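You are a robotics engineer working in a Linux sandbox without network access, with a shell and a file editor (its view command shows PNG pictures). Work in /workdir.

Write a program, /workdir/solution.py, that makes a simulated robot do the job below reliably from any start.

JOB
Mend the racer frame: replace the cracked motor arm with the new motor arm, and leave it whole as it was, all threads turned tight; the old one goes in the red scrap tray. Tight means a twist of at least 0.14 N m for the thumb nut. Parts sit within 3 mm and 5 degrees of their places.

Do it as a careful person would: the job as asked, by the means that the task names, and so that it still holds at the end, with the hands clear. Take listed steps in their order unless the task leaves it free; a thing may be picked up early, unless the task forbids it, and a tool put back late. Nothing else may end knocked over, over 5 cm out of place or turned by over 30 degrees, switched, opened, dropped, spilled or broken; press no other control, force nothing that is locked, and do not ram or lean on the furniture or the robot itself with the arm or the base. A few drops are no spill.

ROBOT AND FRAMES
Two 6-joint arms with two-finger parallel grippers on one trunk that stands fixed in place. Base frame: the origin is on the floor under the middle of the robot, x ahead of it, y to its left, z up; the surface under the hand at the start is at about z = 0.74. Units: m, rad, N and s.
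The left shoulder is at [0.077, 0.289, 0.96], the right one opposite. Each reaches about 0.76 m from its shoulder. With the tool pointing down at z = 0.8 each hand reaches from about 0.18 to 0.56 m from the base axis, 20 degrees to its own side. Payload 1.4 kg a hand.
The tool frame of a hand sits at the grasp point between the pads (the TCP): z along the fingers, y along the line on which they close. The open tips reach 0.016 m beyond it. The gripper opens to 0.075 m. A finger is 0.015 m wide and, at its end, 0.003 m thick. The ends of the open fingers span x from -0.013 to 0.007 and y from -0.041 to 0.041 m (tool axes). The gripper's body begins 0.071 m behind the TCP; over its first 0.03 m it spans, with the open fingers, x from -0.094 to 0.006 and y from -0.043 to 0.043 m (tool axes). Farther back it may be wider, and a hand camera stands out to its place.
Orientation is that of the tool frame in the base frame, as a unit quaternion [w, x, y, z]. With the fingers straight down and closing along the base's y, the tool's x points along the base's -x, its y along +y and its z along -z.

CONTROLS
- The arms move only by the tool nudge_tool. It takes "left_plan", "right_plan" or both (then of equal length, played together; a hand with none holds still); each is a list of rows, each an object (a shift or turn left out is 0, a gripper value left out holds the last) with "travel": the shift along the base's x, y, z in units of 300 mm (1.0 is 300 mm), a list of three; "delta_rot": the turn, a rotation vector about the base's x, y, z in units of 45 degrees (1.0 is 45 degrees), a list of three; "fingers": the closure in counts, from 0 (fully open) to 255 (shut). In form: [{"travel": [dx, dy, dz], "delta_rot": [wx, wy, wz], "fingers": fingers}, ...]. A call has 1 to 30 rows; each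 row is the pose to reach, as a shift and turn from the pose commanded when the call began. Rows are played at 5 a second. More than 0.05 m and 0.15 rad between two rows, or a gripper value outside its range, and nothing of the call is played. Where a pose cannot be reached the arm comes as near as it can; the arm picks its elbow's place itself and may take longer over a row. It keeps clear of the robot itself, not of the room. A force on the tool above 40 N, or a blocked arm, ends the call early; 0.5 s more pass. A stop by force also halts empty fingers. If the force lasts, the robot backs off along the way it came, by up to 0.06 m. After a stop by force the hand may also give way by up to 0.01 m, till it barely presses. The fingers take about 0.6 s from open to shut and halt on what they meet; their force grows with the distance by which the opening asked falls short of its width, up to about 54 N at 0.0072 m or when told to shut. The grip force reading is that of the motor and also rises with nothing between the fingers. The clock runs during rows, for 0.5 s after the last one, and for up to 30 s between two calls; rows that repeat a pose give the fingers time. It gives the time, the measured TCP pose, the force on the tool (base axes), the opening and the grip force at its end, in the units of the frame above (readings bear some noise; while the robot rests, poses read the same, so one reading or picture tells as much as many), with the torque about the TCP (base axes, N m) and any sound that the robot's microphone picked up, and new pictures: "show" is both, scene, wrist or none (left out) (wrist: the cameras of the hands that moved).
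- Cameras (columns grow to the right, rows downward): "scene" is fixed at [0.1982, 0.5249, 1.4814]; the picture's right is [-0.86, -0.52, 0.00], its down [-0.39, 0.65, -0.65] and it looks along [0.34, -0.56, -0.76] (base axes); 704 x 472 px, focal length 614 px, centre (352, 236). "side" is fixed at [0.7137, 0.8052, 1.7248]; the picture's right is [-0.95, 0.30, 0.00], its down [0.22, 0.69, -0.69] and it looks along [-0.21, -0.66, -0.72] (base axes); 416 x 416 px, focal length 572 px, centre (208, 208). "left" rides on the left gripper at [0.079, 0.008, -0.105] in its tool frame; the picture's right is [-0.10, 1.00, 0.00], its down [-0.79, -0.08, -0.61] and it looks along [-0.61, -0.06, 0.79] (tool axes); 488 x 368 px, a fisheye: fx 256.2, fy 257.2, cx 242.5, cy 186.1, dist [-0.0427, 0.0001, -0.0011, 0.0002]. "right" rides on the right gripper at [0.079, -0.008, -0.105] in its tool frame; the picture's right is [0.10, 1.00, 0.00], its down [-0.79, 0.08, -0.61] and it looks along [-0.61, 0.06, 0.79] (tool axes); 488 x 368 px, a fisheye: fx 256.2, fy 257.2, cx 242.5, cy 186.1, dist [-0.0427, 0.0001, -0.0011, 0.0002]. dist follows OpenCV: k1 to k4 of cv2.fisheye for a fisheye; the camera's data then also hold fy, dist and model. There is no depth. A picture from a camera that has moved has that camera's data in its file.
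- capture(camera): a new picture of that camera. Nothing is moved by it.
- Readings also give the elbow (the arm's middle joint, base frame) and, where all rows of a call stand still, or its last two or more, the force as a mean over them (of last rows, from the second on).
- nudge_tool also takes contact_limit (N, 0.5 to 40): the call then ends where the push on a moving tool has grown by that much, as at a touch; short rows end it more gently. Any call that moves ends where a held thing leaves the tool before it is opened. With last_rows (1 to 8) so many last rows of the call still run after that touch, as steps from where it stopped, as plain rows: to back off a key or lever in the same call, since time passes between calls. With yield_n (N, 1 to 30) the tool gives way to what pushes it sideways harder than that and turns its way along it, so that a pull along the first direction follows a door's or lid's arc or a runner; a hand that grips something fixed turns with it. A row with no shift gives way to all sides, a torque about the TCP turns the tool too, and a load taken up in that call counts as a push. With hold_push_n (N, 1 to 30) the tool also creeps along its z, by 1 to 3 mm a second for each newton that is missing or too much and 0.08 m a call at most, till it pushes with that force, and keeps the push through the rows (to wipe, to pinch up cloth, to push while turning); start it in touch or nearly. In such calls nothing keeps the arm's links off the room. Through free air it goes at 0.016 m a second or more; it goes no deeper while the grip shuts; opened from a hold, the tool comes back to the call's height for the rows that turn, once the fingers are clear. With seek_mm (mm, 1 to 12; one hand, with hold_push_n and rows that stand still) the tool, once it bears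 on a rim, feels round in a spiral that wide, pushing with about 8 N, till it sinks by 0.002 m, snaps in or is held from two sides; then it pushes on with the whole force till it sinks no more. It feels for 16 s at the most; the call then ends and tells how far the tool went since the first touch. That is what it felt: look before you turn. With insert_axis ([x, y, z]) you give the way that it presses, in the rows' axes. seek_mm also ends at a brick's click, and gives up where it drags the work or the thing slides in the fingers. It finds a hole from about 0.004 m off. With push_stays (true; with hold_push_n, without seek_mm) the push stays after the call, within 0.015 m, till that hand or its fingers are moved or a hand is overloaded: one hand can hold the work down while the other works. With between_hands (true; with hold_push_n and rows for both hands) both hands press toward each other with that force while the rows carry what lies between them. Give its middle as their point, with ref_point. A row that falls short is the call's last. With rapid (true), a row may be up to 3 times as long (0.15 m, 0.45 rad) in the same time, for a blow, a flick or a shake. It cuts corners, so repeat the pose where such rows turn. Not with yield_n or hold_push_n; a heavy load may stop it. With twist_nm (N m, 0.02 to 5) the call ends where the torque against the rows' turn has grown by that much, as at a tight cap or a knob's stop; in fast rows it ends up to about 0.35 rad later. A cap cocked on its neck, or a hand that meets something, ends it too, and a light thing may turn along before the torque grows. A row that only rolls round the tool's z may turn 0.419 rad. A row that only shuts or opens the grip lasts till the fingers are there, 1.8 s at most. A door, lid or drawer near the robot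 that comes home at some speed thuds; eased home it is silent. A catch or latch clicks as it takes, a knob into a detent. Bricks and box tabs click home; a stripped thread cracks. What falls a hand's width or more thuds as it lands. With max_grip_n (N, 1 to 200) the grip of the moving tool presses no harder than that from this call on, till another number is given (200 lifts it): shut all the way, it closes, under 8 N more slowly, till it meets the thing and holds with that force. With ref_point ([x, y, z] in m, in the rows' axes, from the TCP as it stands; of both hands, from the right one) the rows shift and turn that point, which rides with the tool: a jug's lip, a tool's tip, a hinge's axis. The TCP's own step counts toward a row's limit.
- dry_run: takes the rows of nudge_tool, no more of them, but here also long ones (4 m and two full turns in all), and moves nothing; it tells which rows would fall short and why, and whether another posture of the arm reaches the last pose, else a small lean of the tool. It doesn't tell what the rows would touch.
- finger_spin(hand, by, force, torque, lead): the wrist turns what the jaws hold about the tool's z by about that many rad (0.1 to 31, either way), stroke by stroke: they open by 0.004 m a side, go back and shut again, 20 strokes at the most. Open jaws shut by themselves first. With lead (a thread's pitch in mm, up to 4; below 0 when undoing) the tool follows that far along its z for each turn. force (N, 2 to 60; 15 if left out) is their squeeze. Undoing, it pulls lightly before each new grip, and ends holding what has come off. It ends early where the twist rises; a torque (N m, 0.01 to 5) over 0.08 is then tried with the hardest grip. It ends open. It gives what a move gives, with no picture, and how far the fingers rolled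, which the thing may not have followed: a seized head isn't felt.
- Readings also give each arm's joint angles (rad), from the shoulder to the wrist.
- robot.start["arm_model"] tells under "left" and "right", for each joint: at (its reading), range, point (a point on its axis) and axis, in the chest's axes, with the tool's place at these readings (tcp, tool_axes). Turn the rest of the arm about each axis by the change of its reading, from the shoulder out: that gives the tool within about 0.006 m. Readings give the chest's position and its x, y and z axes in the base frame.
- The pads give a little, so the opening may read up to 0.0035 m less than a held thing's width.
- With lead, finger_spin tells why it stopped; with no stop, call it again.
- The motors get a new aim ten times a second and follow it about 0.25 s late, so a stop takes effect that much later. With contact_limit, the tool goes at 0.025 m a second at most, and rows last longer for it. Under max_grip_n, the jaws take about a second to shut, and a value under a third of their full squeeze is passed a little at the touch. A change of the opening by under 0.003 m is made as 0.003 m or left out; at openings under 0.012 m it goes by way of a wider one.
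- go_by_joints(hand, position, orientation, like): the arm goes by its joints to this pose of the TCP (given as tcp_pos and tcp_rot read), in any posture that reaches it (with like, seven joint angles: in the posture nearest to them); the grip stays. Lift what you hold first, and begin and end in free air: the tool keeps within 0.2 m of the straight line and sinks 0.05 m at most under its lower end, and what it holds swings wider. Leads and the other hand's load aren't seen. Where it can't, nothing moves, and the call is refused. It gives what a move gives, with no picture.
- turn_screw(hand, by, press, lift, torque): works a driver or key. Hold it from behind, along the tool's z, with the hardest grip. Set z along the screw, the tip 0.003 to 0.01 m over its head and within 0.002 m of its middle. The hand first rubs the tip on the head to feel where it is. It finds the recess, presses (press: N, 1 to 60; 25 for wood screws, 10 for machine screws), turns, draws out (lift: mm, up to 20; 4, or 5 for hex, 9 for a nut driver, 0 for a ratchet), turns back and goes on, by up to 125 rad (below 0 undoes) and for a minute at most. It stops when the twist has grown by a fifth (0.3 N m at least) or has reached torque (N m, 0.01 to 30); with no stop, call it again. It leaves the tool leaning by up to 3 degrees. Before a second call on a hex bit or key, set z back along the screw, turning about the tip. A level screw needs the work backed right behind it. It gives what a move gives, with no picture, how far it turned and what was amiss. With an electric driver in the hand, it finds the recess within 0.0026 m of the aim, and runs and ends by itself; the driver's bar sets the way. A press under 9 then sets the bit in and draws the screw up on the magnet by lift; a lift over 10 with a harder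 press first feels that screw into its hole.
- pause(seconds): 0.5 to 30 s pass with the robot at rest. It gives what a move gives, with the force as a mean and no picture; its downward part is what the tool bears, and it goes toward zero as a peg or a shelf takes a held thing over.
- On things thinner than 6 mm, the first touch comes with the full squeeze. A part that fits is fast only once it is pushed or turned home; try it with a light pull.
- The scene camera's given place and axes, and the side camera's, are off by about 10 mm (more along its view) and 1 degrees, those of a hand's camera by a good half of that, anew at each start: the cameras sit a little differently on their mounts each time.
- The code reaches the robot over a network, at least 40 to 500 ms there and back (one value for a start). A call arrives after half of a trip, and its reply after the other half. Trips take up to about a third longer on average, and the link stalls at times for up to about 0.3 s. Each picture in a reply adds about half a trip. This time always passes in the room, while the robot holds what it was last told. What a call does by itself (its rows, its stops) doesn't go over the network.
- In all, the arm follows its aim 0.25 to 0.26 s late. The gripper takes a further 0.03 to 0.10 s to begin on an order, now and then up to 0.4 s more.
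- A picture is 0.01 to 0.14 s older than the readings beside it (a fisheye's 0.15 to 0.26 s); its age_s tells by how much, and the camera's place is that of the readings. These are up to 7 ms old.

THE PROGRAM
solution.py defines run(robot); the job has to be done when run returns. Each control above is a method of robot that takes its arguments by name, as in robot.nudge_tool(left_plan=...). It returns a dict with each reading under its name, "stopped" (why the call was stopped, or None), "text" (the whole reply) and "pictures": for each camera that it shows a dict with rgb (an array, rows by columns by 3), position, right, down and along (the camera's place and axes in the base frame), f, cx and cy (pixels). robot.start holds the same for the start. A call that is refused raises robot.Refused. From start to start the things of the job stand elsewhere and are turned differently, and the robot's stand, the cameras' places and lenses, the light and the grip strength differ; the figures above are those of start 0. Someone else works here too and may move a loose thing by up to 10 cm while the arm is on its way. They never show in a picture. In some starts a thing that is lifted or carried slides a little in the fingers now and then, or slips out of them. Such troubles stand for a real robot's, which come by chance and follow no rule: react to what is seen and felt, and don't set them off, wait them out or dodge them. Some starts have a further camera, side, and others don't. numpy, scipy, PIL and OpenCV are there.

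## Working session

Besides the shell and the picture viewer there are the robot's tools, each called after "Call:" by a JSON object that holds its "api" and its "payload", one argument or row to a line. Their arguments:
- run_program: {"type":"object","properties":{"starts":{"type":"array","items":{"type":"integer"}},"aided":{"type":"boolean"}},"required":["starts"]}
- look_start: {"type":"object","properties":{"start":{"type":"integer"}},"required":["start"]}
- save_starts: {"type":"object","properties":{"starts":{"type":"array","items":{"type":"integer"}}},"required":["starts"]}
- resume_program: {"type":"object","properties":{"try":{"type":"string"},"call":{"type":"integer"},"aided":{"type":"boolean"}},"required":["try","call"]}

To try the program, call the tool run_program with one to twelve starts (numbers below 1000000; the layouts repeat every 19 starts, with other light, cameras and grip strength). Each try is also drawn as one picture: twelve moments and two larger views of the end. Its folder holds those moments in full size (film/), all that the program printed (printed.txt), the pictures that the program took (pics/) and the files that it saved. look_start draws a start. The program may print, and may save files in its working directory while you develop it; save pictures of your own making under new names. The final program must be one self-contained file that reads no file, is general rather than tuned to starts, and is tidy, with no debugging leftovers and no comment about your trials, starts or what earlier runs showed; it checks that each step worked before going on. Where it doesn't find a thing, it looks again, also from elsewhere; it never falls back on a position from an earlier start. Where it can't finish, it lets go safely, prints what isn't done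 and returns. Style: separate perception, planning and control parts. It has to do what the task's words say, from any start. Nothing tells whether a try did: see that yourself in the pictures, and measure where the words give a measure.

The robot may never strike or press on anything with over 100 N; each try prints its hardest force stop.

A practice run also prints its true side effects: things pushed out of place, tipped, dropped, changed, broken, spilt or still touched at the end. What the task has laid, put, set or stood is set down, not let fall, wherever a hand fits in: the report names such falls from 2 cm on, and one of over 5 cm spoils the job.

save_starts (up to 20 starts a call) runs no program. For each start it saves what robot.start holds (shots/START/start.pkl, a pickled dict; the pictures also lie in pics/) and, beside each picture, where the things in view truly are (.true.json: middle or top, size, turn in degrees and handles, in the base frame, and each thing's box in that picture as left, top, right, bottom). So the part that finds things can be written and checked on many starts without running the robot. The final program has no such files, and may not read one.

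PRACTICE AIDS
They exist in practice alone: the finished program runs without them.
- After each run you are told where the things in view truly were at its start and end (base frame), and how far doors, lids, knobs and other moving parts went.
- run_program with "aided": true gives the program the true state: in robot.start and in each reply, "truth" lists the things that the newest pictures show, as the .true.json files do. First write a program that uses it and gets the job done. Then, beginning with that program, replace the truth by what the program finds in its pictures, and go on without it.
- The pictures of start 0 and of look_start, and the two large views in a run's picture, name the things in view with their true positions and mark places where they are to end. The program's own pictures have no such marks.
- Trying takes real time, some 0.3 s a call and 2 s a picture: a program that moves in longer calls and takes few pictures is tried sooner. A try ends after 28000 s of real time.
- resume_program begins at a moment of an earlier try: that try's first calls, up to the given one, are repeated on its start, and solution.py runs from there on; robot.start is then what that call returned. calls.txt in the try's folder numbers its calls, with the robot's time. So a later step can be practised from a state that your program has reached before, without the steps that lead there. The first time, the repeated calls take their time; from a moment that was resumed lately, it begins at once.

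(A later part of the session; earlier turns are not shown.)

```bash
cd /workdir/dev; cat hand.py skills.py
```

```text
FULL_OPENING = 0.075
TRAVEL_HEIGHT = TABLE_HEIGHT + 0.08
PRESSING_FORCE = 4.5
# How far each joint's command must lead the joint before friction lets it follow, in rad.
DEAD_BAND = np.array([5, 15, 11, 12, 8, 7]) * 1e-3


class Setback(Exception):
    """Something went wrong that trying again may mend."""


def between(start, goal, step, angle=0.1):
    """Poses from one pose to another in steps that slow down at the end."""
    twist = twist_between(start, goal, start[:3, 3])
    count = max(1, math.ceil(max(np.linalg.norm(twist[:3]) / step, np.linalg.norm(twist[3:]) / angle)))
    shares = np.arange(1, count + 1) / count
    if count > 1:
        shares = np.r_[shares[:-1], 1 - 0.4 / count, 1 - 0.12 / count, 1]
    return [nudged(start, twist * share, start[:3, 3]) for share in shares]


class Hand:
    """Commands one arm, and keeps track of the pose that it was last told to take."""

    def __init__(self, robot, bench, side):
        self.robot, self.bench, self.side, self.arm = robot, bench, side, bench.arms[side]
        self.reply, self.aim_joints, self.hold = robot.start, self.arm.joints, None
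        self.resting = self.squeezing = False

    @property
    def pressing(self):
        """Whether the tool bears on something below it."""
        return self.reply[self.side + "_force"][2] > PRESSING_FORCE

    def _plan(self, rows):
        """Rows of joint angles and openings as the robot takes them, with long ones cut in pieces."""
        tool_at, last, plan = self.arm.chain.tool_at, self.aim_joints, []
        for joints, opening in rows:
            twist = twist_between(tool_at(last), tool_at(joints), tool_at(last)[:3, 3])
            count = max(1, math.ceil(max(np.linalg.norm(twist[:3]) / 0.046, np.linalg.norm(twist[3:]) / 0.147)))
            plan += [(last + (joints - last) * k / count, opening) for k in range(1, count + 1)]
            last = joints
        return plan

    def _row(self, joints, opening):
        aim = self.arm.chain.tool_at(self.aim_joints)
        twist = twist_between(aim, self.arm.chain.tool_at(joints), aim[:3, 3])
        row = {"travel": (twist[:3] / 0.3).tolist(), "delta_rot": (twist[3:] / (45 * DEG)).tolist()}
        if opening is not None:
            row["fingers"] = int(round(255 * (1 - min(1.0, opening / FULL_OPENING))))
        return row

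    def play(self, rows, show="wrist", **options):
        """Command a list of (joint angles, opening or None) rows, and take a picture at the end."""
        rows, self.resting = self._plan(rows), False
        while rows:
            batch, rows = rows[:30], rows[30:]
            if batch[-1][1] is not None:
                self.squeezing = batch[-1][1] == 0
            self.reply = self.robot.nudge_tool(**{self.side + "_plan": [self._row(*row) for row in batch]},
                                               show="none" if rows else show, **options)
            self.arm.note(self.reply)
            self.aim_joints = self.arm.joints if self.reply["stopped"] else batch[-1][0]
            if self.side in self.reply.get("pictures", {}):
                self.bench.views[self.side] = View(self.reply["pictures"][self.side])
            if self.hold and (self.arm.opening < 0.6 * self.hold.part.kind.width * MM or "left the tool" in self.reply["text"]):
                part, self.hold = self.hold.part, None
                part.attach(None)
                part.placed = False
                raise Setback(f"the {part.kind.name} slipped out of the fingers")
            if self.reply["stopped"]:
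                raise Setback(f"the {self.side} arm was stopped: {self.reply['stopped']}")

    def wait(self):
        """Stand still for a moment, and take a new picture."""
        self.play([(self.aim_joints, None)] * 3)

    def rows_along(self, poses, opening=None):
        """Rows through true tool poses, each joint led by its dead band in the way it is going."""
        rows, last = [], self.arm.joints
        for goal in poses:
            joints = self.arm.joints_for(goal, last)[0]
            rows.append((self.arm.chain.within(joints + DEAD_BAND * np.clip((joints - last) / 0.002, -1, 1)), opening))
            last = joints
        return rows + rows[-1:]

    def glide(self, goal, step=0.01, opening=None):
        self.play(self.rows_along(between(self.arm.world, goal, step), opening))

    def bringing(self, frame):
        """The tool pose that brings the held part to a pose."""
        return frame @ inverse(self.hold.part.state)

    def lowest(self, tool):
        """The height of the fingertips or of the lowest point of the load, at a tool pose."""
        points = [(0, 0, 0.016)]
        if self.hold:
            points += list(carry(inverse(self.arm.world), self.hold.part.spine()))
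        return carry(tool, points)[:, 2].min()

    def above(self, tool):
        return raised(tool, max(0.0, TRAVEL_HEIGHT - self.lowest(tool)))

    def travel(self, goal, opening=None):
        """Go up to a safe height and across, the way the joints turn, to above a pose."""
        if self.squeezing and not self.hold:
            self.open(self.arm.opening + 2 * FINGER_GAP)
        start, end = self.above(self.arm.world), self.above(goal)
        first, last = self.arm.joints_for(start, self.arm.joints)[0], self.arm.joints_for(end)[0]
        count = math.ceil(np.abs(last - first).max() / 0.1) + 1
        shares = (1 - np.cos(np.arange(1, count) / count * math.pi)) / 4 + np.arange(1, count) / count / 2
        across = [self.above(self.arm.world_at(first + (last - first) * share)) for share in shares]
        rise = between(self.arm.world, start, 0.015)
        rows = self.rows_along(rise + across + [end])
        self.play([(joints, opening if k >= len(rise) else None) for k, (joints, _) in enumerate(rows)])

    def steer(self, goal):
        """One small correction toward a pose: each joint is pushed on by what it still lacks."""
        miss = self.arm.joints_for(goal, self.arm.joints)[0] - self.arm.joints
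        way = np.sign(miss) * (np.abs(miss) > 0.0008)
        lead = self.aim_joints - self.arm.joints
        lead = np.where(way, way * np.clip(way * lead, 0.25 * DEAD_BAND, 3 * DEAD_BAND), 0.8 * lead)
        self.play([(self.arm.chain.within(self.arm.joints + lead + 0.85 * miss), None)] * 2)

    def open(self, opening):
        """Stop pushing, then open the fingers."""
        self.hold = None
        self.play([(self.arm.joints, None)] * 2 + [(self.arm.joints, opening)] * 4)

    def shut(self, force):
        self.play([(self.aim_joints, 0.0)] * 7, max_grip_n=force)


GRIP_FORCE = 40
HOME = 2.8 * MM
REST_PLACES = {"left": (0.26, 0.37), "right": (0.26, -0.37)}
LOOKOUTS = [(0.40, 0.12), (0.36, 0.36), (0.29, 0.18), (0.40, -0.15), (0.31, -0.3)]
LOOKOUT_HEIGHT = TABLE_HEIGHT + 0.16


class Handler:
    """Finds parts, picks them up, and sets them down or fits them, under the eye of the hand's camera."""

    def __init__(self, robot):
        self.robot, self.bench = robot, Bench(robot.start)
        self.planner = Planner(self.bench)
        self.hands = {side: Hand(robot, self.bench, side) for side in self.bench.arms}

    def refresh(self):
        for name in self.bench.fixed_cameras:
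            self.bench.views[name] = View(self.robot.capture(camera=name)["pictures"][name])

    def rest(self, hand):
        if not hand.resting:
            hand.travel(pose((*REST_PLACES[hand.side], LOOKOUT_HEIGHT)) @ grip_pose(LEANS[0]))
            hand.resting = True

    def engage(self, side):
        """The hand of this side, with the other one out of its way."""
        for hand in self.hands.values():
            if hand.side != side:
                self.rest(hand)
        return self.hands[side]

    def holder(self):
        return next((hand for hand in self.hands.values() if hand.hold), None)

    def look_at(self, spot, height, target=None):
        """Bring a hand's camera over a spot. Gives the hand, and whether the target shows where it is expected."""
        hand = self.holder() or self.engage("left" if spot[1] > -0.03 else "right")
        hand.travel(self.planner.viewpoint(hand.arm, spot, height))
        return hand, self.bench.observe(hand.side, target)

    def map_room(self, part):
        """Tell the planner where the table is bare, or bears nothing but this part."""
        self.refresh()
        self.planner.room = self.bench.room(self.bench.views, part)

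    def seek(self, part):
        """Find a part: on the racer if it was there, then around its last place, then from one lookout after another."""
        bench, last, rejected = self.bench, part.spot()[:2], []
        if part.parent is bench.body:
            hand, seen = self.look_at(last, TRAVEL_HEIGHT, part)
            if seen or bench.see_askew(hand.side, part):
                return
            part.attach(None)
        for lookout in [last, *sorted(LOOKOUTS, key=lambda spot: np.linalg.norm(spot - last))]:
            part.placed = False
            hand, _ = self.look_at(lookout, LOOKOUT_HEIGHT)
            self.refresh()
            score, frame = max((bench.search(name, part, rejected) for name in [hand.side, *bench.fixed_cameras]),
                               key=lambda found: found[0] - np.linalg.norm(found[1][:2, 3] - last))
            if score < 0.25:
                continue
            hand, _ = self.look_at(carry(frame, np.array(part.kind.spot) * MM), TRAVEL_HEIGHT)
            if bench.pinpoint(hand.side, part, frame):
                return
            rejected.append(frame[:2, 3])
        raise Setback(f"the {part.kind.name} is nowhere to be seen")

    def check(self, hand, target):
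        """Measure a thing in the hand's newest picture or a second one; if it has left its place, find it and start over."""
        if self.bench.observe(hand.side, target):
            return
        hand.wait()
        if self.bench.observe(hand.side, target):
            return
        if target is self.bench.body:
            self.bench.register(hand.side)
            raise Setback("the racer was not where it was expected")
        self.seek(target)
        raise Setback(f"the {target.kind.name} was not where it was expected")

    def align(self, hand, target, goal, gaps, sideways, vertical, tries=12):
        """Correct the tool toward goal() until gaps() are within tolerance, or it bears on something."""
        for _ in range(tries):
            across, up = gaps()
            if up > -vertical and (hand.pressing or (across < sideways and up < vertical)):
                return
            hand.steer(goal())
            self.check(hand, target)

    def close_in(self, hand, part, tool):
        """Bring the open fingers down around a part, to the tool pose that tool() gives."""
        def gaps(height):
            return offsets(hand.arm.world, raised(tool(), height), [(x, 0, 0.016) for x in (-0.02, 0.02)])

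        clear = (part.kind.height - part.kind.spot[2] + 10) * MM
        hand.travel(tool(), opening_for(part))
        self.check(hand, part)
        hand.glide(raised(tool(), clear))
        self.check(hand, part)
        self.align(hand, part, lambda: raised(tool(), clear), partial(gaps, clear), 2.5 * MM, 6 * MM)
        hand.glide(tool(), 0.005)
        self.check(hand, part)
        self.align(hand, part, tool, partial(gaps, 0), (1.5 if part.parent else 3.5) * MM, 1.3 * MM)
        across, up = gaps(0)
        if across > (3.5 if part.parent else 6) * MM or abs(up) > (4 if hand.pressing else 2.5) * MM:
            raise Setback(f"the fingers did not get around the {part.kind.name}")

    def take_hold(self, hand, hold):
        """Note that the shut fingers hold a part: centred between them and square to their pads."""
        part, forced = hold.part, [1, 3, 5]
        if abs(hand.arm.opening - part.kind.width * MM) > 3 * MM:
            raise Setback(f"the fingers did not shut on the {part.kind.name}")
        part.attach(hand.arm)
        part.loosen(spread((0.7, 20, 0.5), (10, 1, 20)), hold.frame)
        slip = twist_between(np.eye(4), grip_pose(hold.lean) @ part.state @ hold.frame, np.zeros(3))
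        slope = self.bench.belief.rows(part, adjoint(inverse(hold.frame)))
        self.bench.belief.impose(slope[forced], -slip[forced], (0.3 * MM, 0.7 * DEG, 0.5 * DEG))
        hand.hold = hold

    def draw_out(self, hand, rise):
        """Raise the held part off the racer in small steps. If the racer comes along, set it back and give False."""
        bench, part = self.bench, hand.hold.part
        start = inverse(bench.body.world) @ hand.arm.world
        for _ in range(14):
            risen = hand.arm.world[2, 3] - (bench.body.world @ start)[2, 3]
            if risen > rise:
                return True
            hand.steer(raised(bench.body.world @ start, max(risen, 0) + 4 * MM))
            bench.body.loosen(flat_spread(0.4, 0.4))
            if bench.racer_lift(hand.side, carry(part.world, part.holes().mean(0))) > 2 * MM:
                break
            bench.observe(hand.side)
        hand.glide(raised(bench.body.world @ start, -1 * MM), 0.002)
        bench.body.loosen(flat_spread(0.7, 0.7))
        return False

    def pick(self, hold):
        hand, part = self.engage(hold.arm.side), hold.part
        self.close_in(hand, part, lambda: part.world @ hold.tool)
        seat = part.state if part.parent is self.bench.body else None
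        hand.shut(GRIP_FORCE)
        self.take_hold(hand, hold)
        self.bench.observe(hand.side)
        if seat is not None and not self.draw_out(hand, (part.kind.depth + 1) * MM):
            self.let_go(hand, seat, self.bench.body)
            raise Setback(f"the {part.kind.name} clings to the racer")
        hand.glide(raised(hand.arm.world, 15 * MM), 0.005)
        self.bench.observe(hand.side)
        return hand

    def fetch(self, part, goals=(), leans=LEANS, sides=("left", "right")):
        """Get a part into a hand so that it can be put at one of the goals, if need be by way of a better place."""
        if self.holder():
            return self.holder()
        if not part.placed:
            self.seek(part)
        self.map_room(part)
        arms = [self.bench.arms[side] for side in sides]
        hold = self.planner.hold(part, arms, part.world, goals, leans)
        if hold:
            return self.pick(hold)
        hold = self.planner.hold(part, self.bench.arms.values(), part.world)
        if not hold:
            raise Setback(f"the {part.kind.name} cannot be reached")
        self.park(self.pick(hold), lambda frame: self.planner.hold(part, arms, frame, goals, leans))
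        return self.fetch(part, goals, leans, sides)

    def let_go(self, hand, frame, parent=None):
        """Open the fingers and rise. The part is then expected at a pose in the room, or in its parent."""
        part = hand.hold.part
        hand.open(opening_for(part))
        part.put(frame, flat_spread(3, 3) if parent is None else flat_spread(0.7, 0.7), parent)
        hand.glide(raised(hand.arm.world, (part.kind.height + 12) * MM), 0.006)
        self.check(hand, part)

    def set_down(self, hand, place, target=None):
        """Set the held part down on a level surface, at the pose that place() gives."""
        part = hand.hold.part
        hand.travel(hand.bringing(place()))
        self.check(hand, target)
        for height in (12 * MM, -7 * MM, -15 * MM):
            hand.glide(hand.bringing(raised(place(), height)), 0.01 if height > 0 else 0.004)
            self.check(hand, target)
            if height < 0 and offsets(part.world, raised(place(), height), part.holes())[1] > 3.5 * MM:
                break
        surface = place()[2, 3]
        if part.spot()[2] - part.kind.spot[2] * MM > surface + 9 * MM:
            raise Setback(f"the {part.kind.name} does not come down")
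        part.bear_on(self.bench.table, surface - TABLE_HEIGHT, np.array([part.kind.spot[0] * MM, 0, 0]), 1 * MM)
        self.let_go(hand, levelled(part.world, surface))

    def park(self, hand, acceptable=lambda frame: True):
        """Set the held part down on a bare spot of the table."""
        self.map_room(hand.hold.part)
        frame = self.planner.parking(hand.hold, acceptable)
        if frame is None:
            raise Setback(f"there is no room to set the {hand.hold.part.kind.name} down")
        self.set_down(hand, lambda: frame)

    def put_aside(self, part):
        if not part.placed:
            self.seek(part)
        if part.parent:
            self.park(self.fetch(part))

    def offer(self, hand, seat):
        """Line the held part up over a seat on the racer, and lower it as far as it goes. Gives what is left of the way."""
        part, body = hand.hold.part, self.bench.body
        poised = (part.kind.depth + 3) * MM

        def tool(height):
            return hand.bringing(raised(body.world @ seat, height))

        def gaps(height):
            return offsets(part.world, raised(body.world @ seat, height), part.holes())

        if gaps(0)[0] > 10 * MM:
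            hand.travel(tool(0))
            self.check(hand, body)
        for height, step in ((poised + 8 * MM, 0.008), (poised, 0.003)):
            hand.glide(tool(height), step)
            self.check(hand, body)
        self.align(hand, body, partial(tool, poised), partial(gaps, poised), 0.65 * MM, 2.2 * MM)
        stalls, lowest = 0, gaps(0)[1]
        while stalls < (1 if lowest < HOME else 4) and lowest > -0.5 * MM:
            hand.steer(tool(lowest - 3 * MM))
            self.check(hand, body)
            up = gaps(0)[1]
            stalls, lowest = 0 if up < lowest - 0.6 * MM else stalls + 1, min(up, lowest)
        return gaps(0)
```

```bash
cd /workdir/dev; cat lg.sh; cat dbg.py; cat dv.py; cat opt.py
```

```text
#!/bin/bash
# lg.sh run n0 n1 [width]
awk -v a=$2 -v b=$3 '{ if (match($0,/^ *\[[0-9]+\]/)) { s=substr($0,RSTART,RLENGTH); gsub(/[^0-9]/,"",s); n=s+0 } if (n>=a && n<=b) print }' /workdir/runs/$1/dbg.txt | sed -E 's/ +/ /g; s/\[ /[/g; s/ \]/]/g; s/ ok tip/ /' | cut -c1-${4:-190}
LOG=open('dbg.txt','w',buffering=1)
def dp(*a): print(*a,file=LOG)
class Rec:
    def __init__(s,r): s._r=r; s.start=r.start; s.Refused=r.Refused; s.n=0; s.last=r.start; s.pics={}
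    def __getattr__(s,name):
        if name.startswith('_'): raise AttributeError(name)
        def f(**kw):
            o=getattr(s._r,name)(**kw); s.n+=1
            if 'clock' in o or 'truth' in o: s.last=o
            s.pics.update(o.get('pictures',{}))
            if o.get('stopped'): dp('   [%d] STOPPED'%s.n,o['stopped'])
            for l in o['text'].split('\n'):
                if l and not l.startswith(('left','right','chest','clock','taken')): dp('   [%d] >'%s.n,l[:300])
            return o
        return f
CENTRES={'motor arm':(69.5,0,17.5),'cracked motor arm':(69.5,0,17.5),'clamp plate':(0,0,10),'thumb nut':(0,0,8),'scrap tray':(0,0,14)}
def terr(R,part):
    c=carry(part.world,np.array(CENTRES[part.kind.name])*MM); T=[t for t in R.last.get('truth',[]) if t['name']==part.kind.name]
    if not T: return ''
    t=min(T,key=lambda t:np.linalg.norm(t['centre']-c))
    return ' | %s true %s y%.0f t%.0f err %s'%(part.kind.name[:5],(np.array(t['centre'])*1000-(0,0,740)).round().astype(int),t['yaw'],t.get('tilt',0),(c-t['centre'])/MM)
def instrument(R,rep):
    B=rep.bench; os.makedirs('snaps',exist_ok=True)
    def wrap_(cls,name,post):
        old=getattr(cls,name)
        def f(self,*a,**k):
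            r=old(self,*a,**k); post(self,r,*a,**k); return r
        setattr(cls,name,f)
    def pre(cls,*ns):
        for name in ns:
            def mk(old,name):
                def f(self,*a,**k):
                    dp('[%d] -- %s'%(R.n,name)); return old(self,*a,**k)
                return f
            setattr(cls,name,mk(getattr(cls,name),name))
    pre(Handler,'seek','close_in','take_hold','draw_out','let_go','set_down','park','offer','rest','look_at')
    pre(NutDriver,'start_on_thread','run_down','tighten'); pre(Hand,'wait')
    wrap_(NutDriver,'catch_thread',lambda s,r,*a: dp('    catch ->',r))
    wrap_(Bench,'see_askew',lambda s,r,*a: dp('    askew ->',r))
    old_obs=Bench.observe
    LAST=[]
    wrap_(Sighting,'confirm',lambda s,r,*a,**k: LAST.append(sshow(B,s,r)))
    def obs(self,name,target=None):
        before=snap(rep); LAST.clear(); reaches=None; r=old_obs(self,name,target); load=self.load_of(name); A=self.arms[name]
        s='[%d] %s tip %s w%.1f F%s %s'%(R.n,'ok ' if r else 'BAD',fp(A.world@pose((0,0,0.016),TOOL_DOWN))[:4],A.opening/MM,np.array(R.last.get(name+'_force',[0])),' '.join(LAST))
        if load: s+=' held %s'%fp(inverse(self.body.world)@raised(load.world,0.74))+terr(R,load)
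        elif isinstance(target,Part): s+=(' h %.2f'%(target.state[2,3]/MM-33) if target.kind is NUT and target.parent else '')+terr(R,target)
        dp(s)
        P=dict(R.pics[name]); P['rgb']=cv2.imencode('.png',np.asarray(P['rgb']))[1]
        pickle.dump((before,snap(rep),name,None if target is None else self.belief.nodes.index(target),reaches,P,R.last.get('truth')),open('snaps/%04d.pkl'%R.n,'wb'))
        return r
    Bench.observe=obs
    wrap_(Bench,'search',lambda s,r,name,part,*a,**k: dp('    search',name,part.kind.name,'%.2f'%r[0],fp(r[1])))
    wrap_(Bench,'register',lambda s,r,name: dp('    register',name,r))
    wrap_(Planner,'hold',lambda s,r,*a,**k: dp('    hold',r and (r.arm.side,round(r.heading/DEG),round(r.lean/DEG))))
    wrap_(Planner,'sweep',lambda s,r,*a,**k: dp('    sweep',np.array([r.lean,r.low,r.high])/DEG))
    wrap_(Planner,'parking',lambda s,r,*a,**k: dp('    parking',None if r is None else fp(r)))
    wrap_(Bench,'racer_lift',lambda s,r,*a: dp('[%d] racer lift %.1f'%(R.n,r/MM),[(t['centre'],t.get('tilt')) for t in R.last.get('truth',[]) if t['name']=='racer body']))
    wrap_(Handler,'offer',lambda s,r,*a: dp('    offer ->',np.array(r)/MM))
    wrap_(NutDriver,'stroke',lambda s,r,*a: dp('      turns %.2f'%s.turns))
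    RAW=open('raw.pkl','wb')
    old_play=Hand.play
    def play(self,rows,show='wrist',**k):
        old_play(self,rows,show,**k)
        pickle.dump((R.n,self.side,self.aim_joints,self.arm.joints,{k:v for k,v in self.reply.items() if k not in('pictures','text')}),RAW); RAW.flush()
        if show=='none': dp('[%d]     T %s F %s w%.1f g%.0f'%(R.n,self.reply[self.side+'_torque'],self.reply[self.side+'_force'],self.arm.opening/MM,self.reply[self.side+'_gripper_force']))
    Hand.play=play
def run(robot):
    R=Rec(robot); first=0; S=None
    if robot.start['clock']>1:
        cands=[pickle.load(open(f,'rb')) for f in sorted(glob.glob('/workdir/runs/*/step*.pkl'),reverse=True)]
        S=[c for c in cands if c['clock']==robot.start['clock'] and c['pos']==robot.start['left_tcp_pos']][0]
        R.start=pickle.load(open(S['start'],'rb')); first=S['k']; R.n=S['n']
    else: pickle.dump(robot.start,open('start.pkl','wb'))
    R.pics.update(R.start['pictures'])
    rep=Repair(R); instrument(R,rep)
    if S: unsnap(rep,S['snap'])
    for k,(name,step) in list(enumerate(rep.steps()+[('withdraw',rep.withdraw)]))[first:]:
        if k>=globals().get('STOP',99): return
        for attempt in range(globals().get('TRIES',6)):
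            if R.n and 'clock' in R.last: pickle.dump(dict(k=k,n=R.n,clock=R.last['clock'],pos=R.last['left_tcp_pos'],snap=snap(rep),start=S['start'] if S else os.path.abspath('start.pkl')),open('step%04d.pkl'%R.n,'wb'))
            dp('[%d] ==== STEP %d %s'%(R.n,k,name))
            try:
                step(); break
            except (Setback,robot.Refused) as e:
                dp('[%d] SETBACK'%R.n,e); print('[%d] step %d:'%(R.n,k),e)
        else:
            print('NOT DONE',name); return
    print('done',R.n)
import pickle,glob,json,time,sys,os
np.set_printoptions(linewidth=220,suppress=True,precision=1)
U=np.array([MM,MM,MM,DEG,DEG,DEG])
def draw(B,name,sc=2,view=None):
    view=view or B.views[name]; bodies=B.things+B.covers(name)
    back=inverse(B.cameras[name].world); fr=np.array([back@b.world for b in bodies]); ol=Outline(view,[b.shape for b in bodies],fr,len(bodies))
    im=cv2.resize((255*(view.rgb[:,:,::-1]/255)**0.8).astype(np.uint8),None,fx=sc,fy=sc,interpolation=cv2.INTER_CUBIC)
    if len(ol.points):
        f,cl=ol.match(fr,1.5); g=ol.gaps(fr,f)[0]
        for p,gg,c in zip(view.project(ol.seen(fr)),g,cl):
            x,y=np.round((p+.5)*sc-.5).astype(int); im[max(y,0):y+1+(sc>1),max(x,0):x+1+(sc>1)]=(0,255,255) if abs(gg)<1 and c>.3 else (0,0,255)
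    return im
def names(B):
    n={B.jig:'jig',B.body:'body',B.plate:'plate',B.spare:'new',B.tray:'tray',B.table:'table'}
    n.update({p:'crk' if p.kind is CRACKED else 'a%d'%k for k,p in enumerate(B.fitted)}); n.update({p:'n%d'%k for k,p in enumerate(B.nuts)})
    return n
def sshow(B,S,ok):
    n=names(B); g=S.group
    s=('' if ok else '!')+('racer' if len(g)>1 else n.get(g[0],'?'))+' %d/%d'%(S.agreeing.sum(),S.expected.sum())
    if len(g)>1: s+=' ('+' '.join('%s %d/%d'%(n[b],a,e) for b,a,e in zip(g,S.agreeing,S.expected) if e and n[b] in ('n0','n1','new','plate','crk'))+')'
    return s
def fp(fr): return np.r_[fr[:3,3]/MM-(0,0,740),yaw_of(fr)/DEG,tilt_of(fr)/DEG]
def snap(rep):
    B=rep.bench; nodes=B.belief.nodes; ix=lambda n: None if n is None else nodes.index(n); H=rep.handler.hands
    return dict(doubt=B.belief.doubt.copy(),nodes=[{k:(ix(v) if k=='parent' else v.name if k=='kind' else v) for k,v in n.__dict__.items() if k in ('state','parent','placed','kind','joints','pictured_joints','read','opening')} for n in nodes],
      hands={s:(h.aim_joints,h.resting,h.hold and (ix(h.hold.part),h.hold.heading,h.hold.lean)) for s,h in H.items()},cracked=ix(rep.cracked),seat=rep.seat,turns=[d.turns for d in rep.drivers],sweeps=[d.sweep and (d.sweep.lean,d.sweep.low,d.sweep.high) for d in rep.drivers],squeezing={s:h.squeezing for s,h in H.items()},used=list(rep.handler.planner.used_places))
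def unsnap(rep,S):
    B=rep.bench; nodes=B.belief.nodes; B.belief.doubt=S['doubt'].copy(); K={k.name:k for k in (ARM,CRACKED,NUT,PLATE,TRAY)}
    for n,d in zip(nodes,S['nodes']):
        for k,v in d.items(): setattr(n,k,(None if v is None else nodes[v]) if k=='parent' else K[v] if k=='kind' else v)
        if 'kind' in d: n.shape=n.kind.shape
    for s,(aim,r,hold) in S['hands'].items():
        h=rep.handler.hands[s]; h.aim_joints,h.resting=aim,r; h.hold=hold and Hold(h.arm,nodes[hold[0]],*hold[1:])
    rep.cracked=None if S['cracked'] is None else nodes[S['cracked']]; rep.seat=S['seat']
    for d,t in zip(rep.drivers,S.get('turns',(0,0))): d.turns=t
    for d,t in zip(rep.drivers,S.get('sweeps',(None,None))): d.sweep=t and Sweep(*t)
    rep.handler.planner.used_places=list(S.get('used',[]))
    for s,q in S.get('squeezing',{}).items(): rep.handler.hands[s].squeezing=q
TRIES=5
```

```bash
cd /workdir/dev; ./lg.sh 019_start64 80 125 260
```

```text
[80] T [0.03, -0.05, -0.06] F [0.1, -0.2, 0.9] w20.4 g34
 turns 3.69
[81]  [599.4 53.5 43.4 -64.9] w33.3 F[-3.5 0.9 1.] racer 726/860 (crk 51/67 n1 73/85 plate 124/167) h 3.28 | thumb true [582 51 45] y150 t0 err [17. 3.5 -0.7]
[82] T [0.03, -0.05, -0.06] F [-1.4, 0.8, 1.7] w20.7 g38
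 turns 3.91
[83]  [601.6 52.8 44.3 -64.9] w32.8 F[-0.8 0.2 0.7] racer 715/837 (crk 53/61 n1 75/86 plate 132/155) h 3.56 | thumb true [582 50 45] y-133 t0 err [17.2 4.5 -0.4]
[84] T [0.03, -0.02, -0.06] F [1.2, -0.2, 0.6] w20.7 g38
 turns 4.13
[85]  [600.7 53.2 45.3 -64.6] w32.8 F[-1.8 0.5 0.6] racer 739/875 (crk 63/73 n1 71/84 plate 133/170) h 3.74 | thumb true [582 50 45] y-56 t0 err [17.3 4.5 -0.3]
[86] T [0.03, -0.06, -0.04] F [-4.9, 2.3, 1.6] w20.7 g38
 turns 4.35
[87]  [601.9 53.3 45.3 -64.6] w32.5 F[-1.7 0.2 0.1] racer 748/858 (crk 66/73 n1 81/88 plate 137/156) h 4.05 | thumb true [582 50 45] y22 t0 err [17.3 4.5 0.]
[88] T [0.09, -0.07, -0.04] F [-4.2, 2.3, 0.8] w21.0 g38
 turns 4.56
[89]  [600.7 53.5 46.5 -64.3] w32.8 F[-0.7 -0.1 -0.1] racer 736/869 (crk 55/64 n1 73/85 plate 134/170) h 4.30 | thumb true [582 50 45] y100 t0 err [17.4 4.7 0.3]
[90] T [0.0, -0.02, -0.06] F [-5.6, 4.1, 0.2] w20.2 g37
 turns 4.78
[91]  [601.7 53.2 46.2 -64.8] w33.3 F[-0.4 0.2 0.1] racer 758/878 (crk 64/73 n1 78/90 plate 137/172) h 4.43 | thumb true [582 50 46] y177 t0 err [17.4 4.6 -0.6]
[92] T [0.1, -0.05, -0.05] F [-2.6, 1.3, 1.3] w21.0 g36
 turns 5.00
[93]  [601. 52.5 45.2 -64.6] w32.8 F[-0.8 -0.4 -0.9] racer 737/881 (crk 66/75 n1 77/88 plate 127/171) h 4.66 | thumb true [582 50 46] y-105 t0 err [17.3 4.4 -0.3]
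[94] T [0.06, -0.02, 0.03] F [0.7, -0.5, 0.2] w20.7 g37
 turns 5.22
[95]  [599.6 54.1 46.4 -64.7] w32.5 F[-2.3 0.3 0.3] racer 728/871 (crk 56/64 n1 80/87 plate 129/171) h 4.80 | thumb true [582 50 46] y-28 t0 err [17.3 4.6 -0.2]
[96]  [604.6 52.3 44.5 -65.1] w32.5 F[0.4 -1. 0.9] racer 725/815 (crk 68/77 n1 70/71 plate 135/151) h 4.81 | thumb true [582 50 46] y-28 t0 err [17.2 4.6 -0.2]
[97]  [603.7 52.6 44.1 -65.] w32.5 F[3.3 -0.8 -1.5] racer 719/820 (crk 68/76 n1 73/76 plate 135/152) h 4.86 | thumb true [582 50 46] y-28 t0 err [17.2 4.6 -0.1]
[98]  [598.4 54.2 37.2 -64.6] w32.5 F[0.6 0.4 0.6] racer 689/802 (crk 55/62 n1 77/88 plate 122/163) h 4.87 | thumb true [582 50 46] y-28 t0 err [17.1 4.6 -0.1]
[99]  [598.1 53.9 38.4 -64.6] w32.5 F[-1.6 0.9 -1.3] racer 678/817 (crk 53/65 n1 74/89 plate 120/164) h 4.87 | thumb true [582 50 46] y-28 t0 err [17.1 4.7 -0.1]
[100] T [0.06, 0.05, -0.07] F [-2.2, 1.9, -0.1] w20.7 g38
 turns 5.43
[101]  [600.4 50.3 47.8 -65.] w32.8 F[-4.6 1.1 -0.4] racer 752/883 (crk 56/66 n1 79/89 plate 142/174) h 4.95 | thumb true [582 51 46] y50 t0 err [16.8 3.9 -0.1]
[102]  [599.4 52.8 44.3 -65.1] w32.8 F[-1.4 -0.3 0.4] racer 719/849 (crk 55/68 n1 77/92 plate 135/152) h 4.96 | thumb true [582 51 46] y50 t0 err [16.6 3.7 -0.]
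[103] T [0.05, -0.04, -0.07] F [-4.2, 2.3, 0.8] w21.0 g38
 turns 5.65
[104]  [600.7 52.5 46.4 -64.9] w32.8 F[-1. 0.3 -0.4] racer 728/874 (crk 53/68 n1 71/90 plate 137/174) h 5.08 | thumb true [582 51 46] y128 t0 err [16.6 3.8 0.1]
 turns 5.87
[105] -- take_hold
[105]  [601.7 53.2 46.6 15.2] w20.4 F[-1.5 2. 0.1] n1 46/46 !n1 51/95 racer 546/652 (crk 0/5 plate 93/139) held [52.2 -0.1 38.6 0. 0.4] | thumb true [582 51 47] y-152 t1 err [16.8 1.3 -0.4]
[105] -- draw_out
[106] racer lift 0.3 [([0.53, 0.05, 0.764], 0)]
[106]  [601.1 52.9 47.2 15.2] w20.4 F[-2.7 1.5 -3.] n1 46/46 !n1 46/46 racer 552/659 (crk 0/5 plate 95/140) held [51.8 -0.1 39.3 0.1 0.3] | thumb true [582 51 48] y-152 t0 err [16.2 1.1 -0.7]
[107] racer lift 1.6 [([0.53, 0.05, 0.766], 0)]
[107]  [600.5 52.7 49.5 15.2] w20.4 F[-2.1 1.5 -2.1] n1 43/46 !n1 43/46 racer 498/664 (crk 0/5 plate 72/141) held [50.2 -0.4 41.6 0.3 0.3] | thumb true [582 51 50] y-152 t0 err [15.6 0.9 -0.4]
[108] racer lift 1.4 [([0.53, 0.05, 0.766], 0)]
[108]  [600.6 52.7 49.8 15.] w20.4 F[1.3 -0.5 -3.] n1 46/46 !n1 46/47 racer 503/673 (crk 5/5 plate 79/146) held [49.4 -0.5 41.9 -0. 0.5] | thumb true [582 51 50] y-152 t0 err [15.6 0.9 -0.1]
[109] racer lift 1.7 [([0.53, 0.05, 0.767], 0)]
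[109]  [600.6 52.6 50.6 14.8] w20.4 F[0.8 -0.2 -1.7] n1 46/46 !n1 46/47 racer 485/665 (crk 6/6 plate 73/140) held [48.9 -0.5 42.7 -0.1 0.4] | thumb true [582 51 51] y-152 t0 err [15.7 0.8 -0.3]
[109] -- park
 parking [420. 180. 0. -13.8 0.]
[111] -- set_down
[112]  [414.7 184.7 80.5 -0.1] w20.4 F[1.3 -0.4 -3.2] n1 33/46 n1 44/49 !racer 65/883 (crk 3/94 plate 0/165) held [-134.6 136.2 72.2 -14.5 1.9] | thumb true [395 183 81] y-166 t4 err [16.2 1.6 -0.8]
[113]  [435.7 178.7 32.1 -0.5] w20.4 F[-0.7 1.6 6.7] !n1 8/49 !n1 41/83 !racer 74/549 (crk 0/84 plate 0/76) held [-113.6 129.7 23.8 -15.3 2.6] | thumb true [415 177 35] y-166 t16 err [17.2 1.6 -3.2]
[114]  [442.6 177.8 26.5 -0.5] w20.4 F[-6.3 2.3 16.8] !n1 26/50 !n1 31/46 !racer 65/560 (crk 3/78 plate 0/77) held [-106.5 128.7 18. -15.3 4.7] | thumb true [421 177 31] y-165 t26 err [18.1 0.8 -5.]
[114] SETBACK the thumb nut does not come down
[114] ==== STEP 2 taking a thumb nut off
[114] -- park
 parking [456. 228. 0. -13.8 0.]
[116] -- set_down
[117]  [451.1 230.5 78.5 -0.3] w20.4 F[-1.9 -0.8 -1.8] n1 29/49 n1 40/57 !racer 202/979 (crk 0/51 plate 0/169) held [-97.6 181.3 70.4 -14.9 1.8] | thumb true [430 228 81] y-163 t32 err [17.8 2.4 -2.6]
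[118]  [462.5 227.4 25.8 -0.] w20.4 F[-2.2 0.6 5.1] n1 25/45 !n1 25/46 !racer 231/585 (crk 0/46 plate 0/55) held [-86. 177.8 17.6 -15. 1.2] | thumb true [441 225 30] y-164 t29 err [18.1 2.3 -4.4]
[119]  [481.8 223.8 25.4 0.6] w20.4 F[-3.5 0.3 11.3] n1 29/49 n1 38/61 !racer 310/742 (crk 0/10 plate 0/113) held [-66.3 173.7 17. -14.9 5.9] | thumb true [460 221 30] y-165 t25 err [18.2 2.7 -5.]
[119] SETBACK the thumb nut does not come down
[119] ==== STEP 2 taking a thumb nut off
[119] -- park
 parking [408. 156. 0. -13.8 0.]
[121] -- set_down
[122]  [406.3 156.6 83.6 -0.1] w20.4 F[1. -1.1 -1.5] !n1 18/49 !n1 18/49 !racer 262/938 (crk 0/99 plate 0/145) held [-144.1 108.3 75.6 -15. 0.7] | thumb true [386 156 86] y-163 t32 err [16.7 0.5 -2.4]
[123]  [420.7 151.2 33. 0.9] w20.4 F[-2.6 1. 9.2] !n1 22/46 n1 34/61 !racer 240/625 (crk 3/95 plate 0/64) held [-129.4 102.4 24.9 -14.8 2.4] | thumb true [399 150 37] y-165 t29 err [18. 1.1 -4.1]
[124]  [432.7 148.2 29. 1.] w20.4 F[-5.4 2.4 15.7] !n1 23/46 !n1 24/61 !racer 63/641 (crk 0/95 plate 0/70) held [-117. 99. 20.7 -14.9 5.4] | thumb true [410 148 35] y-161 t46 err [19.1 0.1 -6.3]
[124] SETBACK the thumb nut does not come down
[124] ==== STEP 2 taking a thumb nut off
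[124] -- park
 parking [432. 204. 0. -13.8 0.]
```

```bash
cd /workdir/dev; cat bench.py fit.py
```

```text
class Bench:
    """What is known about the things on the table, and the ways to measure them in pictures."""

    def __init__(self, start):
        belief = self.belief = Belief()
        self.arms = {side: Arm(belief, start, side) for side in ("left", "right")}
        self.views = {name: View(picture) for name, picture in start["pictures"].items()}
        self.fixed_cameras = [name for name in self.views if name not in self.arms]
        self.cameras = {name: self.arms[name].camera if name in self.arms else
                        Body(belief, frame=view.reported, covariance=spread((9, 9, 17), 1.2)) for name, view in self.views.items()}
        self.tables = {name: table_look(view, view.reported) for name, view in self.views.items()}
        self.table = Body(belief, TABLE_SHAPE, flat_pose(0, 0, TABLE_HEIGHT))
        self.jig, self.body = Body(belief, JIG_SHAPE), Body(belief, BODY_SHAPE)
        self.fitted = [Part(belief, ARM) for _ in ARM_SEATS]
        self.nuts = [Part(belief, NUT) for _ in NUT_SEATS]
        self.plate, self.spare, self.tray = Part(belief, PLATE), Part(belief, ARM), Part(belief, TRAY)
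        self.parts = [*self.fitted, *self.nuts, self.plate, self.spare, self.tray]
        for arm in self.arms.values():
            self.calibrate(arm)

    def calibrate(self, arm):
        """Measure how a hand's camera sits on its mount, from the fingers' outline."""
        view, camera = self.views[arm.side], arm.camera
        arm.fingers.shape = finger_shapes(arm.opening, True)
        backdrop = Body(self.belief, BACKDROP_SHAPE, np.eye(4), camera)
        sighting = Sighting(view, camera, [arm.fingers], [backdrop])
        outline, frames = sighting.outline(), sighting.frames([arm.fingers])
        span = np.arange(-16, 16.1) * MM
        shifts = np.stack(np.meshgrid(span, span, span[::2] * 2.25), -1).reshape(-1, 3)
        support = outline.support(view.project(outline.seen(frames)[:, None] - shifts)).mean(0)
        change = np.zeros(len(self.belief.doubt))
        change[camera.span][:3] = shifts[(support - 0.003 * ((shifts / MM / MOUNT_ERRORS) ** 2).sum(1)).argmax()]
        sighting.fit(change, (4, 3, 2.5, 1.5, 1.5))

    @property
    def things(self):
        return [thing for thing in (self.table, self.jig, self.body, *self.parts) if thing.placed]

    @property
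    def racer(self):
        return [self.body, self.jig, *(part for part in self.parts if part.parent is self.body)]

    def load_of(self, name):
        """The part in the hand that carries this camera, if there is one."""
        return next((part for part in self.parts if name in self.arms and part.parent is self.arms[name]), None)

    def covers(self, name):
        if name not in self.arms:
            return []
        self.arms[name].fingers.shape = finger_shapes(self.arms[name].opening)
        return [self.arms[name].fingers]

    def overhead(self, name):
        load = [self.load_of(name)] if self.load_of(name) else []
        return Overhead(self.views[name], self.cameras[name].world, self.tables[name], self.covers(name) + load)

    def sighting(self, name, group):
        return Sighting(self.views[name], self.cameras[name], group, self.things + self.covers(name))

    def find_racer(self, name):
        """Search a picture for the whole racer. Gives whether it was found."""
        score, frame = self.overhead(name).locate(RACER_MARKS, WORK_AREA, np.arange(-90, 90, 5) * DEG)
        self.jig.put(frame, flat_spread(40, 6))
        self.body.put(np.eye(4), flat_spread(0.5, 0.4), self.jig)
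        for part, seat in zip(self.fitted, ARM_SEATS):
            part.put(seat, flat_spread(0.4, 0.5), self.body)
        self.plate.put(PLATE_SEAT, flat_spread(0.4, 0.3), self.body)
        for nut, seat in zip(self.nuts, NUT_SEATS):
            nut.put(seat, spread(0.2, 0), self.body)
        return self.register(name)

    def register(self, name):
        """Bring a picture in line with the racer, which may show well away from where it is expected."""
        centre, camera = self.jig.world, self.cameras[name]
        marks = {look: spots for look, spots in RACER_MARKS.items() if look != "green" or self.plate.parent is self.body}
        _, frame = self.overhead(name).locate(marks, centre[:2, 3] + [[-0.11], [0.11]], yaw_of(centre) + np.arange(-15, 16, 3) * DEG)
        twist = twist_between(np.eye(4), inverse(centre) @ frame, np.zeros(3))
        change = self.belief.explain(self.jig.slope_against(camera), twist, spread(1, 1))
        return self.sighting(name, self.racer).confirm([change], WIDE, 60)

    def find_cracked(self):
        """The fitted arm that bears the red tape, or None if no picture shows it clearly."""
        scores = np.zeros(len(self.fitted))
        for name in self.views:
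            overhead = self.overhead(name)
            for k, part in enumerate(self.fitted):
                x, y, z = carry(part.world, (79 * MM, 0, 6 * MM))
                scores[k] = max(scores[k], overhead.layer("red", [x - CELL, x, x + CELL], [y - CELL, y, y + CELL], z - TABLE_HEIGHT, 0).mean())
        if scores.max() < 0.5 or np.sort(scores)[-2] > 0.25:
            return None
        cracked = self.fitted[scores.argmax()]
        cracked.kind, cracked.shape = CRACKED, CRACKED.shape
        return cracked

    def see_racer(self, name, target=None):
        """Measure the racer and what sits on it. Gives whether it shows, with the target in its place."""
        for part in self.racer[2:]:
            if part.kind is not NUT:
                part.jostle(0.1, 0.2)
        self.body.loosen(flat_spread(0.1, 0.1))
        sighting = self.sighting(name, self.racer)
        return sighting.confirm(least=60) and not (target in self.racer[2:] and sighting.misses(target))

    def see_load(self, name):
        """Measure how the part in a hand sits: as before, or slid along the pads if that fits clearly better."""
        load, before = self.load_of(name), self.belief.remember()
        pads = inverse(load.state) @ pose((0, 0, 8 * MM))
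        steady, slid = self.sighting(name, [load]), self.sighting(name, [load])
        load.loosen(spread(0.05, 0.1), pads)
        steady.confirm()
        unmoved = self.belief.remember()
        self.belief.recall(before)
        load.loosen(spread((3, 0.5, 3), (1, 6, 1)), pads)
        if not (slid.confirm(least=steady.agreeing.sum() + 8) and slid.share > max(0.65, steady.share + 0.12)):
            self.belief.recall(unmoved)

    def observe(self, name, target=None):
        """Update the estimate from a camera's newest picture. Gives whether the target shows where it is expected."""
        if self.load_of(name):
            self.see_load(name)
        racer_seen = self.see_racer(name, target)
        if target is None or target in self.racer:
            return target is None or racer_seen
        target.jostle(0.7, 1)
        return self.sighting(name, [target]).confirm()

    def racer_lift(self, name, point):
        """How far a picture shows the racer lifted off its jig under a point of the room; infinite if it isn't seen."""
        memory, local = self.belief.remember(), carry(inverse(self.body.world), point)
        self.body.loosen(spread((0.7, 0.7, 2.5), (1.5, 1.5, 0.7)))
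        seen = self.see_racer(name)
        lift = carry(self.body.state, local)[2] - local[2] if seen else math.inf
        self.belief.recall(memory)
        return lift

    def search(self, name, part, rejected=(), area=WORK_AREA):
        """Search a picture for a part that lies on the table. Gives how well its marks fit, and its rough pose."""
        taken = [*rejected, *(other.world[:2, 3] for other in self.parts if other.placed and other is not part
                              and other.kind.holes == part.kind.holes and other.kind is not TRAY)]
        yaws = np.arange(0, 360 / part.kind.symmetry, 5) * DEG if part.kind.symmetry else [0.0]

        def allowed(spots):
            return np.all([np.linalg.norm(spots - spot, axis=-1) > 15 * MM for spot in taken], axis=0)

        score, frame = self.overhead(name).locate(part.kind.marks, area, yaws, allowed)
        if part.kind.symmetry == 2 and abs(wrap(yaw_of(frame) - yaw_of(part.world))) > 90 * DEG:
            frame = frame @ flat_pose(0, 0, 0, math.pi)
        return score, frame

    def pinpoint(self, name, part, rough):
        """Measure a part that a close picture should show near a rough pose. Gives whether it is there."""
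        _, frame = self.search(name, part, area=rough[:2, 3] + [[-0.035], [0.035]])
        part.put(frame, flat_spread(4, 5))
        if part is not self.tray:
            part.state = raised(frame, TRAY_FLOOR * self.in_tray(part) + JIG_FLOOR * part.within(self.jig, JIG_OUTSIDE))
        part.placed = self.observe(name, part)
        return part.placed

    def see_askew(self, name, part):
        """Measure a part that may sit askew on the racer. Gives whether it was found."""
        part.loosen(spread(4, 4), pose(part.holes().mean(0)))
        return self.sighting(name, [part]).confirm()

    def in_tray(self, part):
        return part.placed and self.tray.placed and part.within(self.tray, TRAY_INSIDE)

    def seated(self, part, seat, leeway):
        """Whether a part sits on the racer, in line with a seat and no more than the leeway above it."""
        across, up = offsets(part.state, seat, part.holes())
        return part.parent is self.body and across < 2.5 * MM and up < leeway

    def room(self, names, ignored):
        """For each cell of the work area, the distance to what isn't bare table."""
        xs, ys = (np.arange(low, high, CELL) for low, high in WORK_AREA.T)
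        bare = np.max([self.overhead(name).layer("table", xs, ys, 0, 0) for name in names], axis=0)
        bare = np.pad(cv2.medianBlur(bare, 3)[1:-1, 1:-1] > 0.5, 1).astype(np.uint8)
        for part in self.parts:
            if part.placed and part is not ignored:
                for i, j in np.round((part.spine()[:, :2] - WORK_AREA[0]) / CELL).astype(int):
                    cv2.circle(bare, (int(j), int(i)), 3, 0, -1)
        return cv2.distanceTransform(bare, cv2.DIST_L2, 5) * CELL


EDGE_NOISE = 0.8
MODEL_SLACK = spread(0.1, 0.05)
WIDE, NEAR = (10, 8, 6, 4, 2.5, 1.5, 1.5), (6, 4, 2.5, 1.5, 1.5)
SEARCH_SIGMAS, SEARCH_STEPS, SEARCH_COUNTS = 4.5, np.array([4.0, 3.0, 3.0]), (3, 16, 20)


class Sighting:
    """A group of bodies in one picture, among others that may hide it: brings the belief in line with its edges."""

    def __init__(self, view, camera, group, others):
        self.view, self.camera, self.belief, self.group = view, camera, camera.belief, group
        self.bodies = group + [body for body in others if body not in group]
        self.agreeing, self.expected = np.zeros((2, len(group)))

    def frames(self, bodies):
        back = inverse(self.camera.world)
        return np.array([back @ body.world for body in bodies])

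    def outline(self):
        return Outline(self.view, [body.shape for body in self.bodies], self.frames(self.bodies), len(self.group))

    @property
    def share(self):
        """The share of the expected edges that the last fit found."""
        return self.agreeing.sum() / max(1, self.expected.sum())

    def misses(self, body):
        """Whether the last fit failed to find a body of the group that should have shown."""
        k = self.group.index(body)
        return self.expected[k] >= 12 and self.agreeing[k] < 0.55 * self.expected[k]

    def slack(self, body):
        """How far a fit of the body's outline may be off; a small body's size tells little about its distance."""
        sight = np.r_[unit(carry(inverse(body.world), self.camera.world[:3, 3])), np.zeros(3)]
        return MODEL_SLACK + np.outer(sight, sight) * body.range_slack ** 2

    def guesses(self):
        """Likely changes of the errors under which the picture shows many of the group's edges, the best first."""
        outline, frames = self.outline(), self.frames(self.group)
        outline.thin_out(250)
        if len(outline.points) < 12:
            return
        seen, slope = outline.seen(frames), self.group[0].slope_against(self.camera)
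        values, vectors = np.linalg.eigh(slope @ self.belief.doubt @ slope.T)
        twists = vectors * np.sqrt(np.maximum(values, 0))
        shifts, turns = np.split(adjoint(frames[0]) @ twists, 2)
        motions = shifts.T + np.cross(turns.T, seen[:, None])
        flow = (self.view.project(seen[:, None] + 1e-3 * motions) - self.view.project(seen)[:, None]) / 1e-3
        blur, ways = (found[..., -3:] for found in np.linalg.eigh(np.einsum("eic,ejc->ij", flow, flow) / len(seen)))
        counts = np.minimum(np.round(np.sqrt(np.abs(blur)) * SEARCH_SIGMAS / SEARCH_STEPS), SEARCH_COUNTS)
        grid = np.stack(np.meshgrid(*(np.arange(-n, n + 1) * SEARCH_SIGMAS / max(n, 1) for n in counts)), -1).reshape(-1, 3)
        grid = grid[np.linalg.norm(grid, axis=1) <= SEARCH_SIGMAS]
        trials = grid @ ways.T
        score = outline.support(self.view.project(seen[:, None] + np.einsum("ti,eic->etc", trials, motions))).mean(0)
        score -= 0.003 * (grid ** 2).sum(1)
        for _ in range(3):
            best = score.argmax()
            if score[best] < 0.15:
                return
            yield self.belief.explain(slope, twists @ trials[best])
            score[(grid - grid[best]) ** 2 @ blur < 6 ** 2] = 0

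    def fit(self, change, reaches=NEAR):
        """Refine the belief on the group's edges, beginning at a change of the errors."""
        belief, memory = self.belief, self.belief.remember()
        belief.recall(memory, change)
        doubt, trusted = belief.doubt, np.ones(len(self.group), bool)
        for reach in reaches:
            outline = self.outline()
            if not len(outline.points):
                break
            found, clarity = outline.match(self.frames(self.group), reach)
            slopes = {k: self.group[k].slope_against(self.camera) for k in np.unique(outline.owner) if trusted[k]}
            for _ in range(3):
                gaps, jacobian = outline.gaps(self.frames(self.group), found)
                weights = clarity / (1 + (gaps / (0.3 * reach)) ** 2) / EDGE_NOISE ** 2
                stiffness, pull = np.zeros_like(doubt), np.zeros(len(doubt))
                for k, slope in slopes.items():
                    own = outline.owner == k
                    weighted = jacobian[own].T * weights[own]
                    soften = slope.T @ np.linalg.inv(np.eye(6) + weighted @ jacobian[own] @ self.slack(self.group[k]))
                    stiffness += soften @ weighted @ jacobian[own] @ slope
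                    pull += soften @ weighted @ gaps[own]
                doubt = np.linalg.solve(np.eye(len(doubt)) + memory[1] @ stiffness, memory[1])
                change = doubt @ (stiffness @ change - pull)
                belief.recall(memory, change)
            agree = (np.abs(outline.gaps(self.frames(self.group), found)[0]) < 1.0) & (clarity > 0.3)
            self.agreeing, self.expected = (np.bincount(outline.owner, counted, len(self.group)) for counted in (agree, None))
            trusted = (self.agreeing > 0.4 * self.expected) | (reach > 3)
        belief.doubt = (doubt + doubt.T) / 2

    def confirm(self, changes=None, reaches=NEAR, least=12):
        """Fit from one guess after another. Gives whether one was borne out; if none was, the belief stays."""
        memory = self.belief.remember()
        for change in self.guesses() if changes is None else changes:
            self.fit(change, reaches)
            if self.share > 0.55 and self.agreeing.sum() >= least:
                return True
            self.belief.recall(memory)
        return False
```

```bash
cd /workdir/dev; cat sv.py; python3 sv.py 019_start64 105 107 109 112
```

```text
exec(open('/workdir/dev/all.py').read())
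ims=[]
for n in sys.argv[2:]:
    rep,B,name,*_=state(sys.argv[1],abs(int(n)),int(n)>0); im=draw(B,name,2 if len(sys.argv)<5 else 1); cv2.putText(im,n,(5,20),0,0.7,(255,255,255),2); ims.append(im)
c=2 if len(ims) in (2,4) else 3
while len(ims)%c and len(ims)>1: ims.append(ims[0]*0)
cv2.imwrite('/workdir/v/s.png',np.vstack([np.hstack(ims[i:i+c]) for i in range(0,len(ims),c)]))
```

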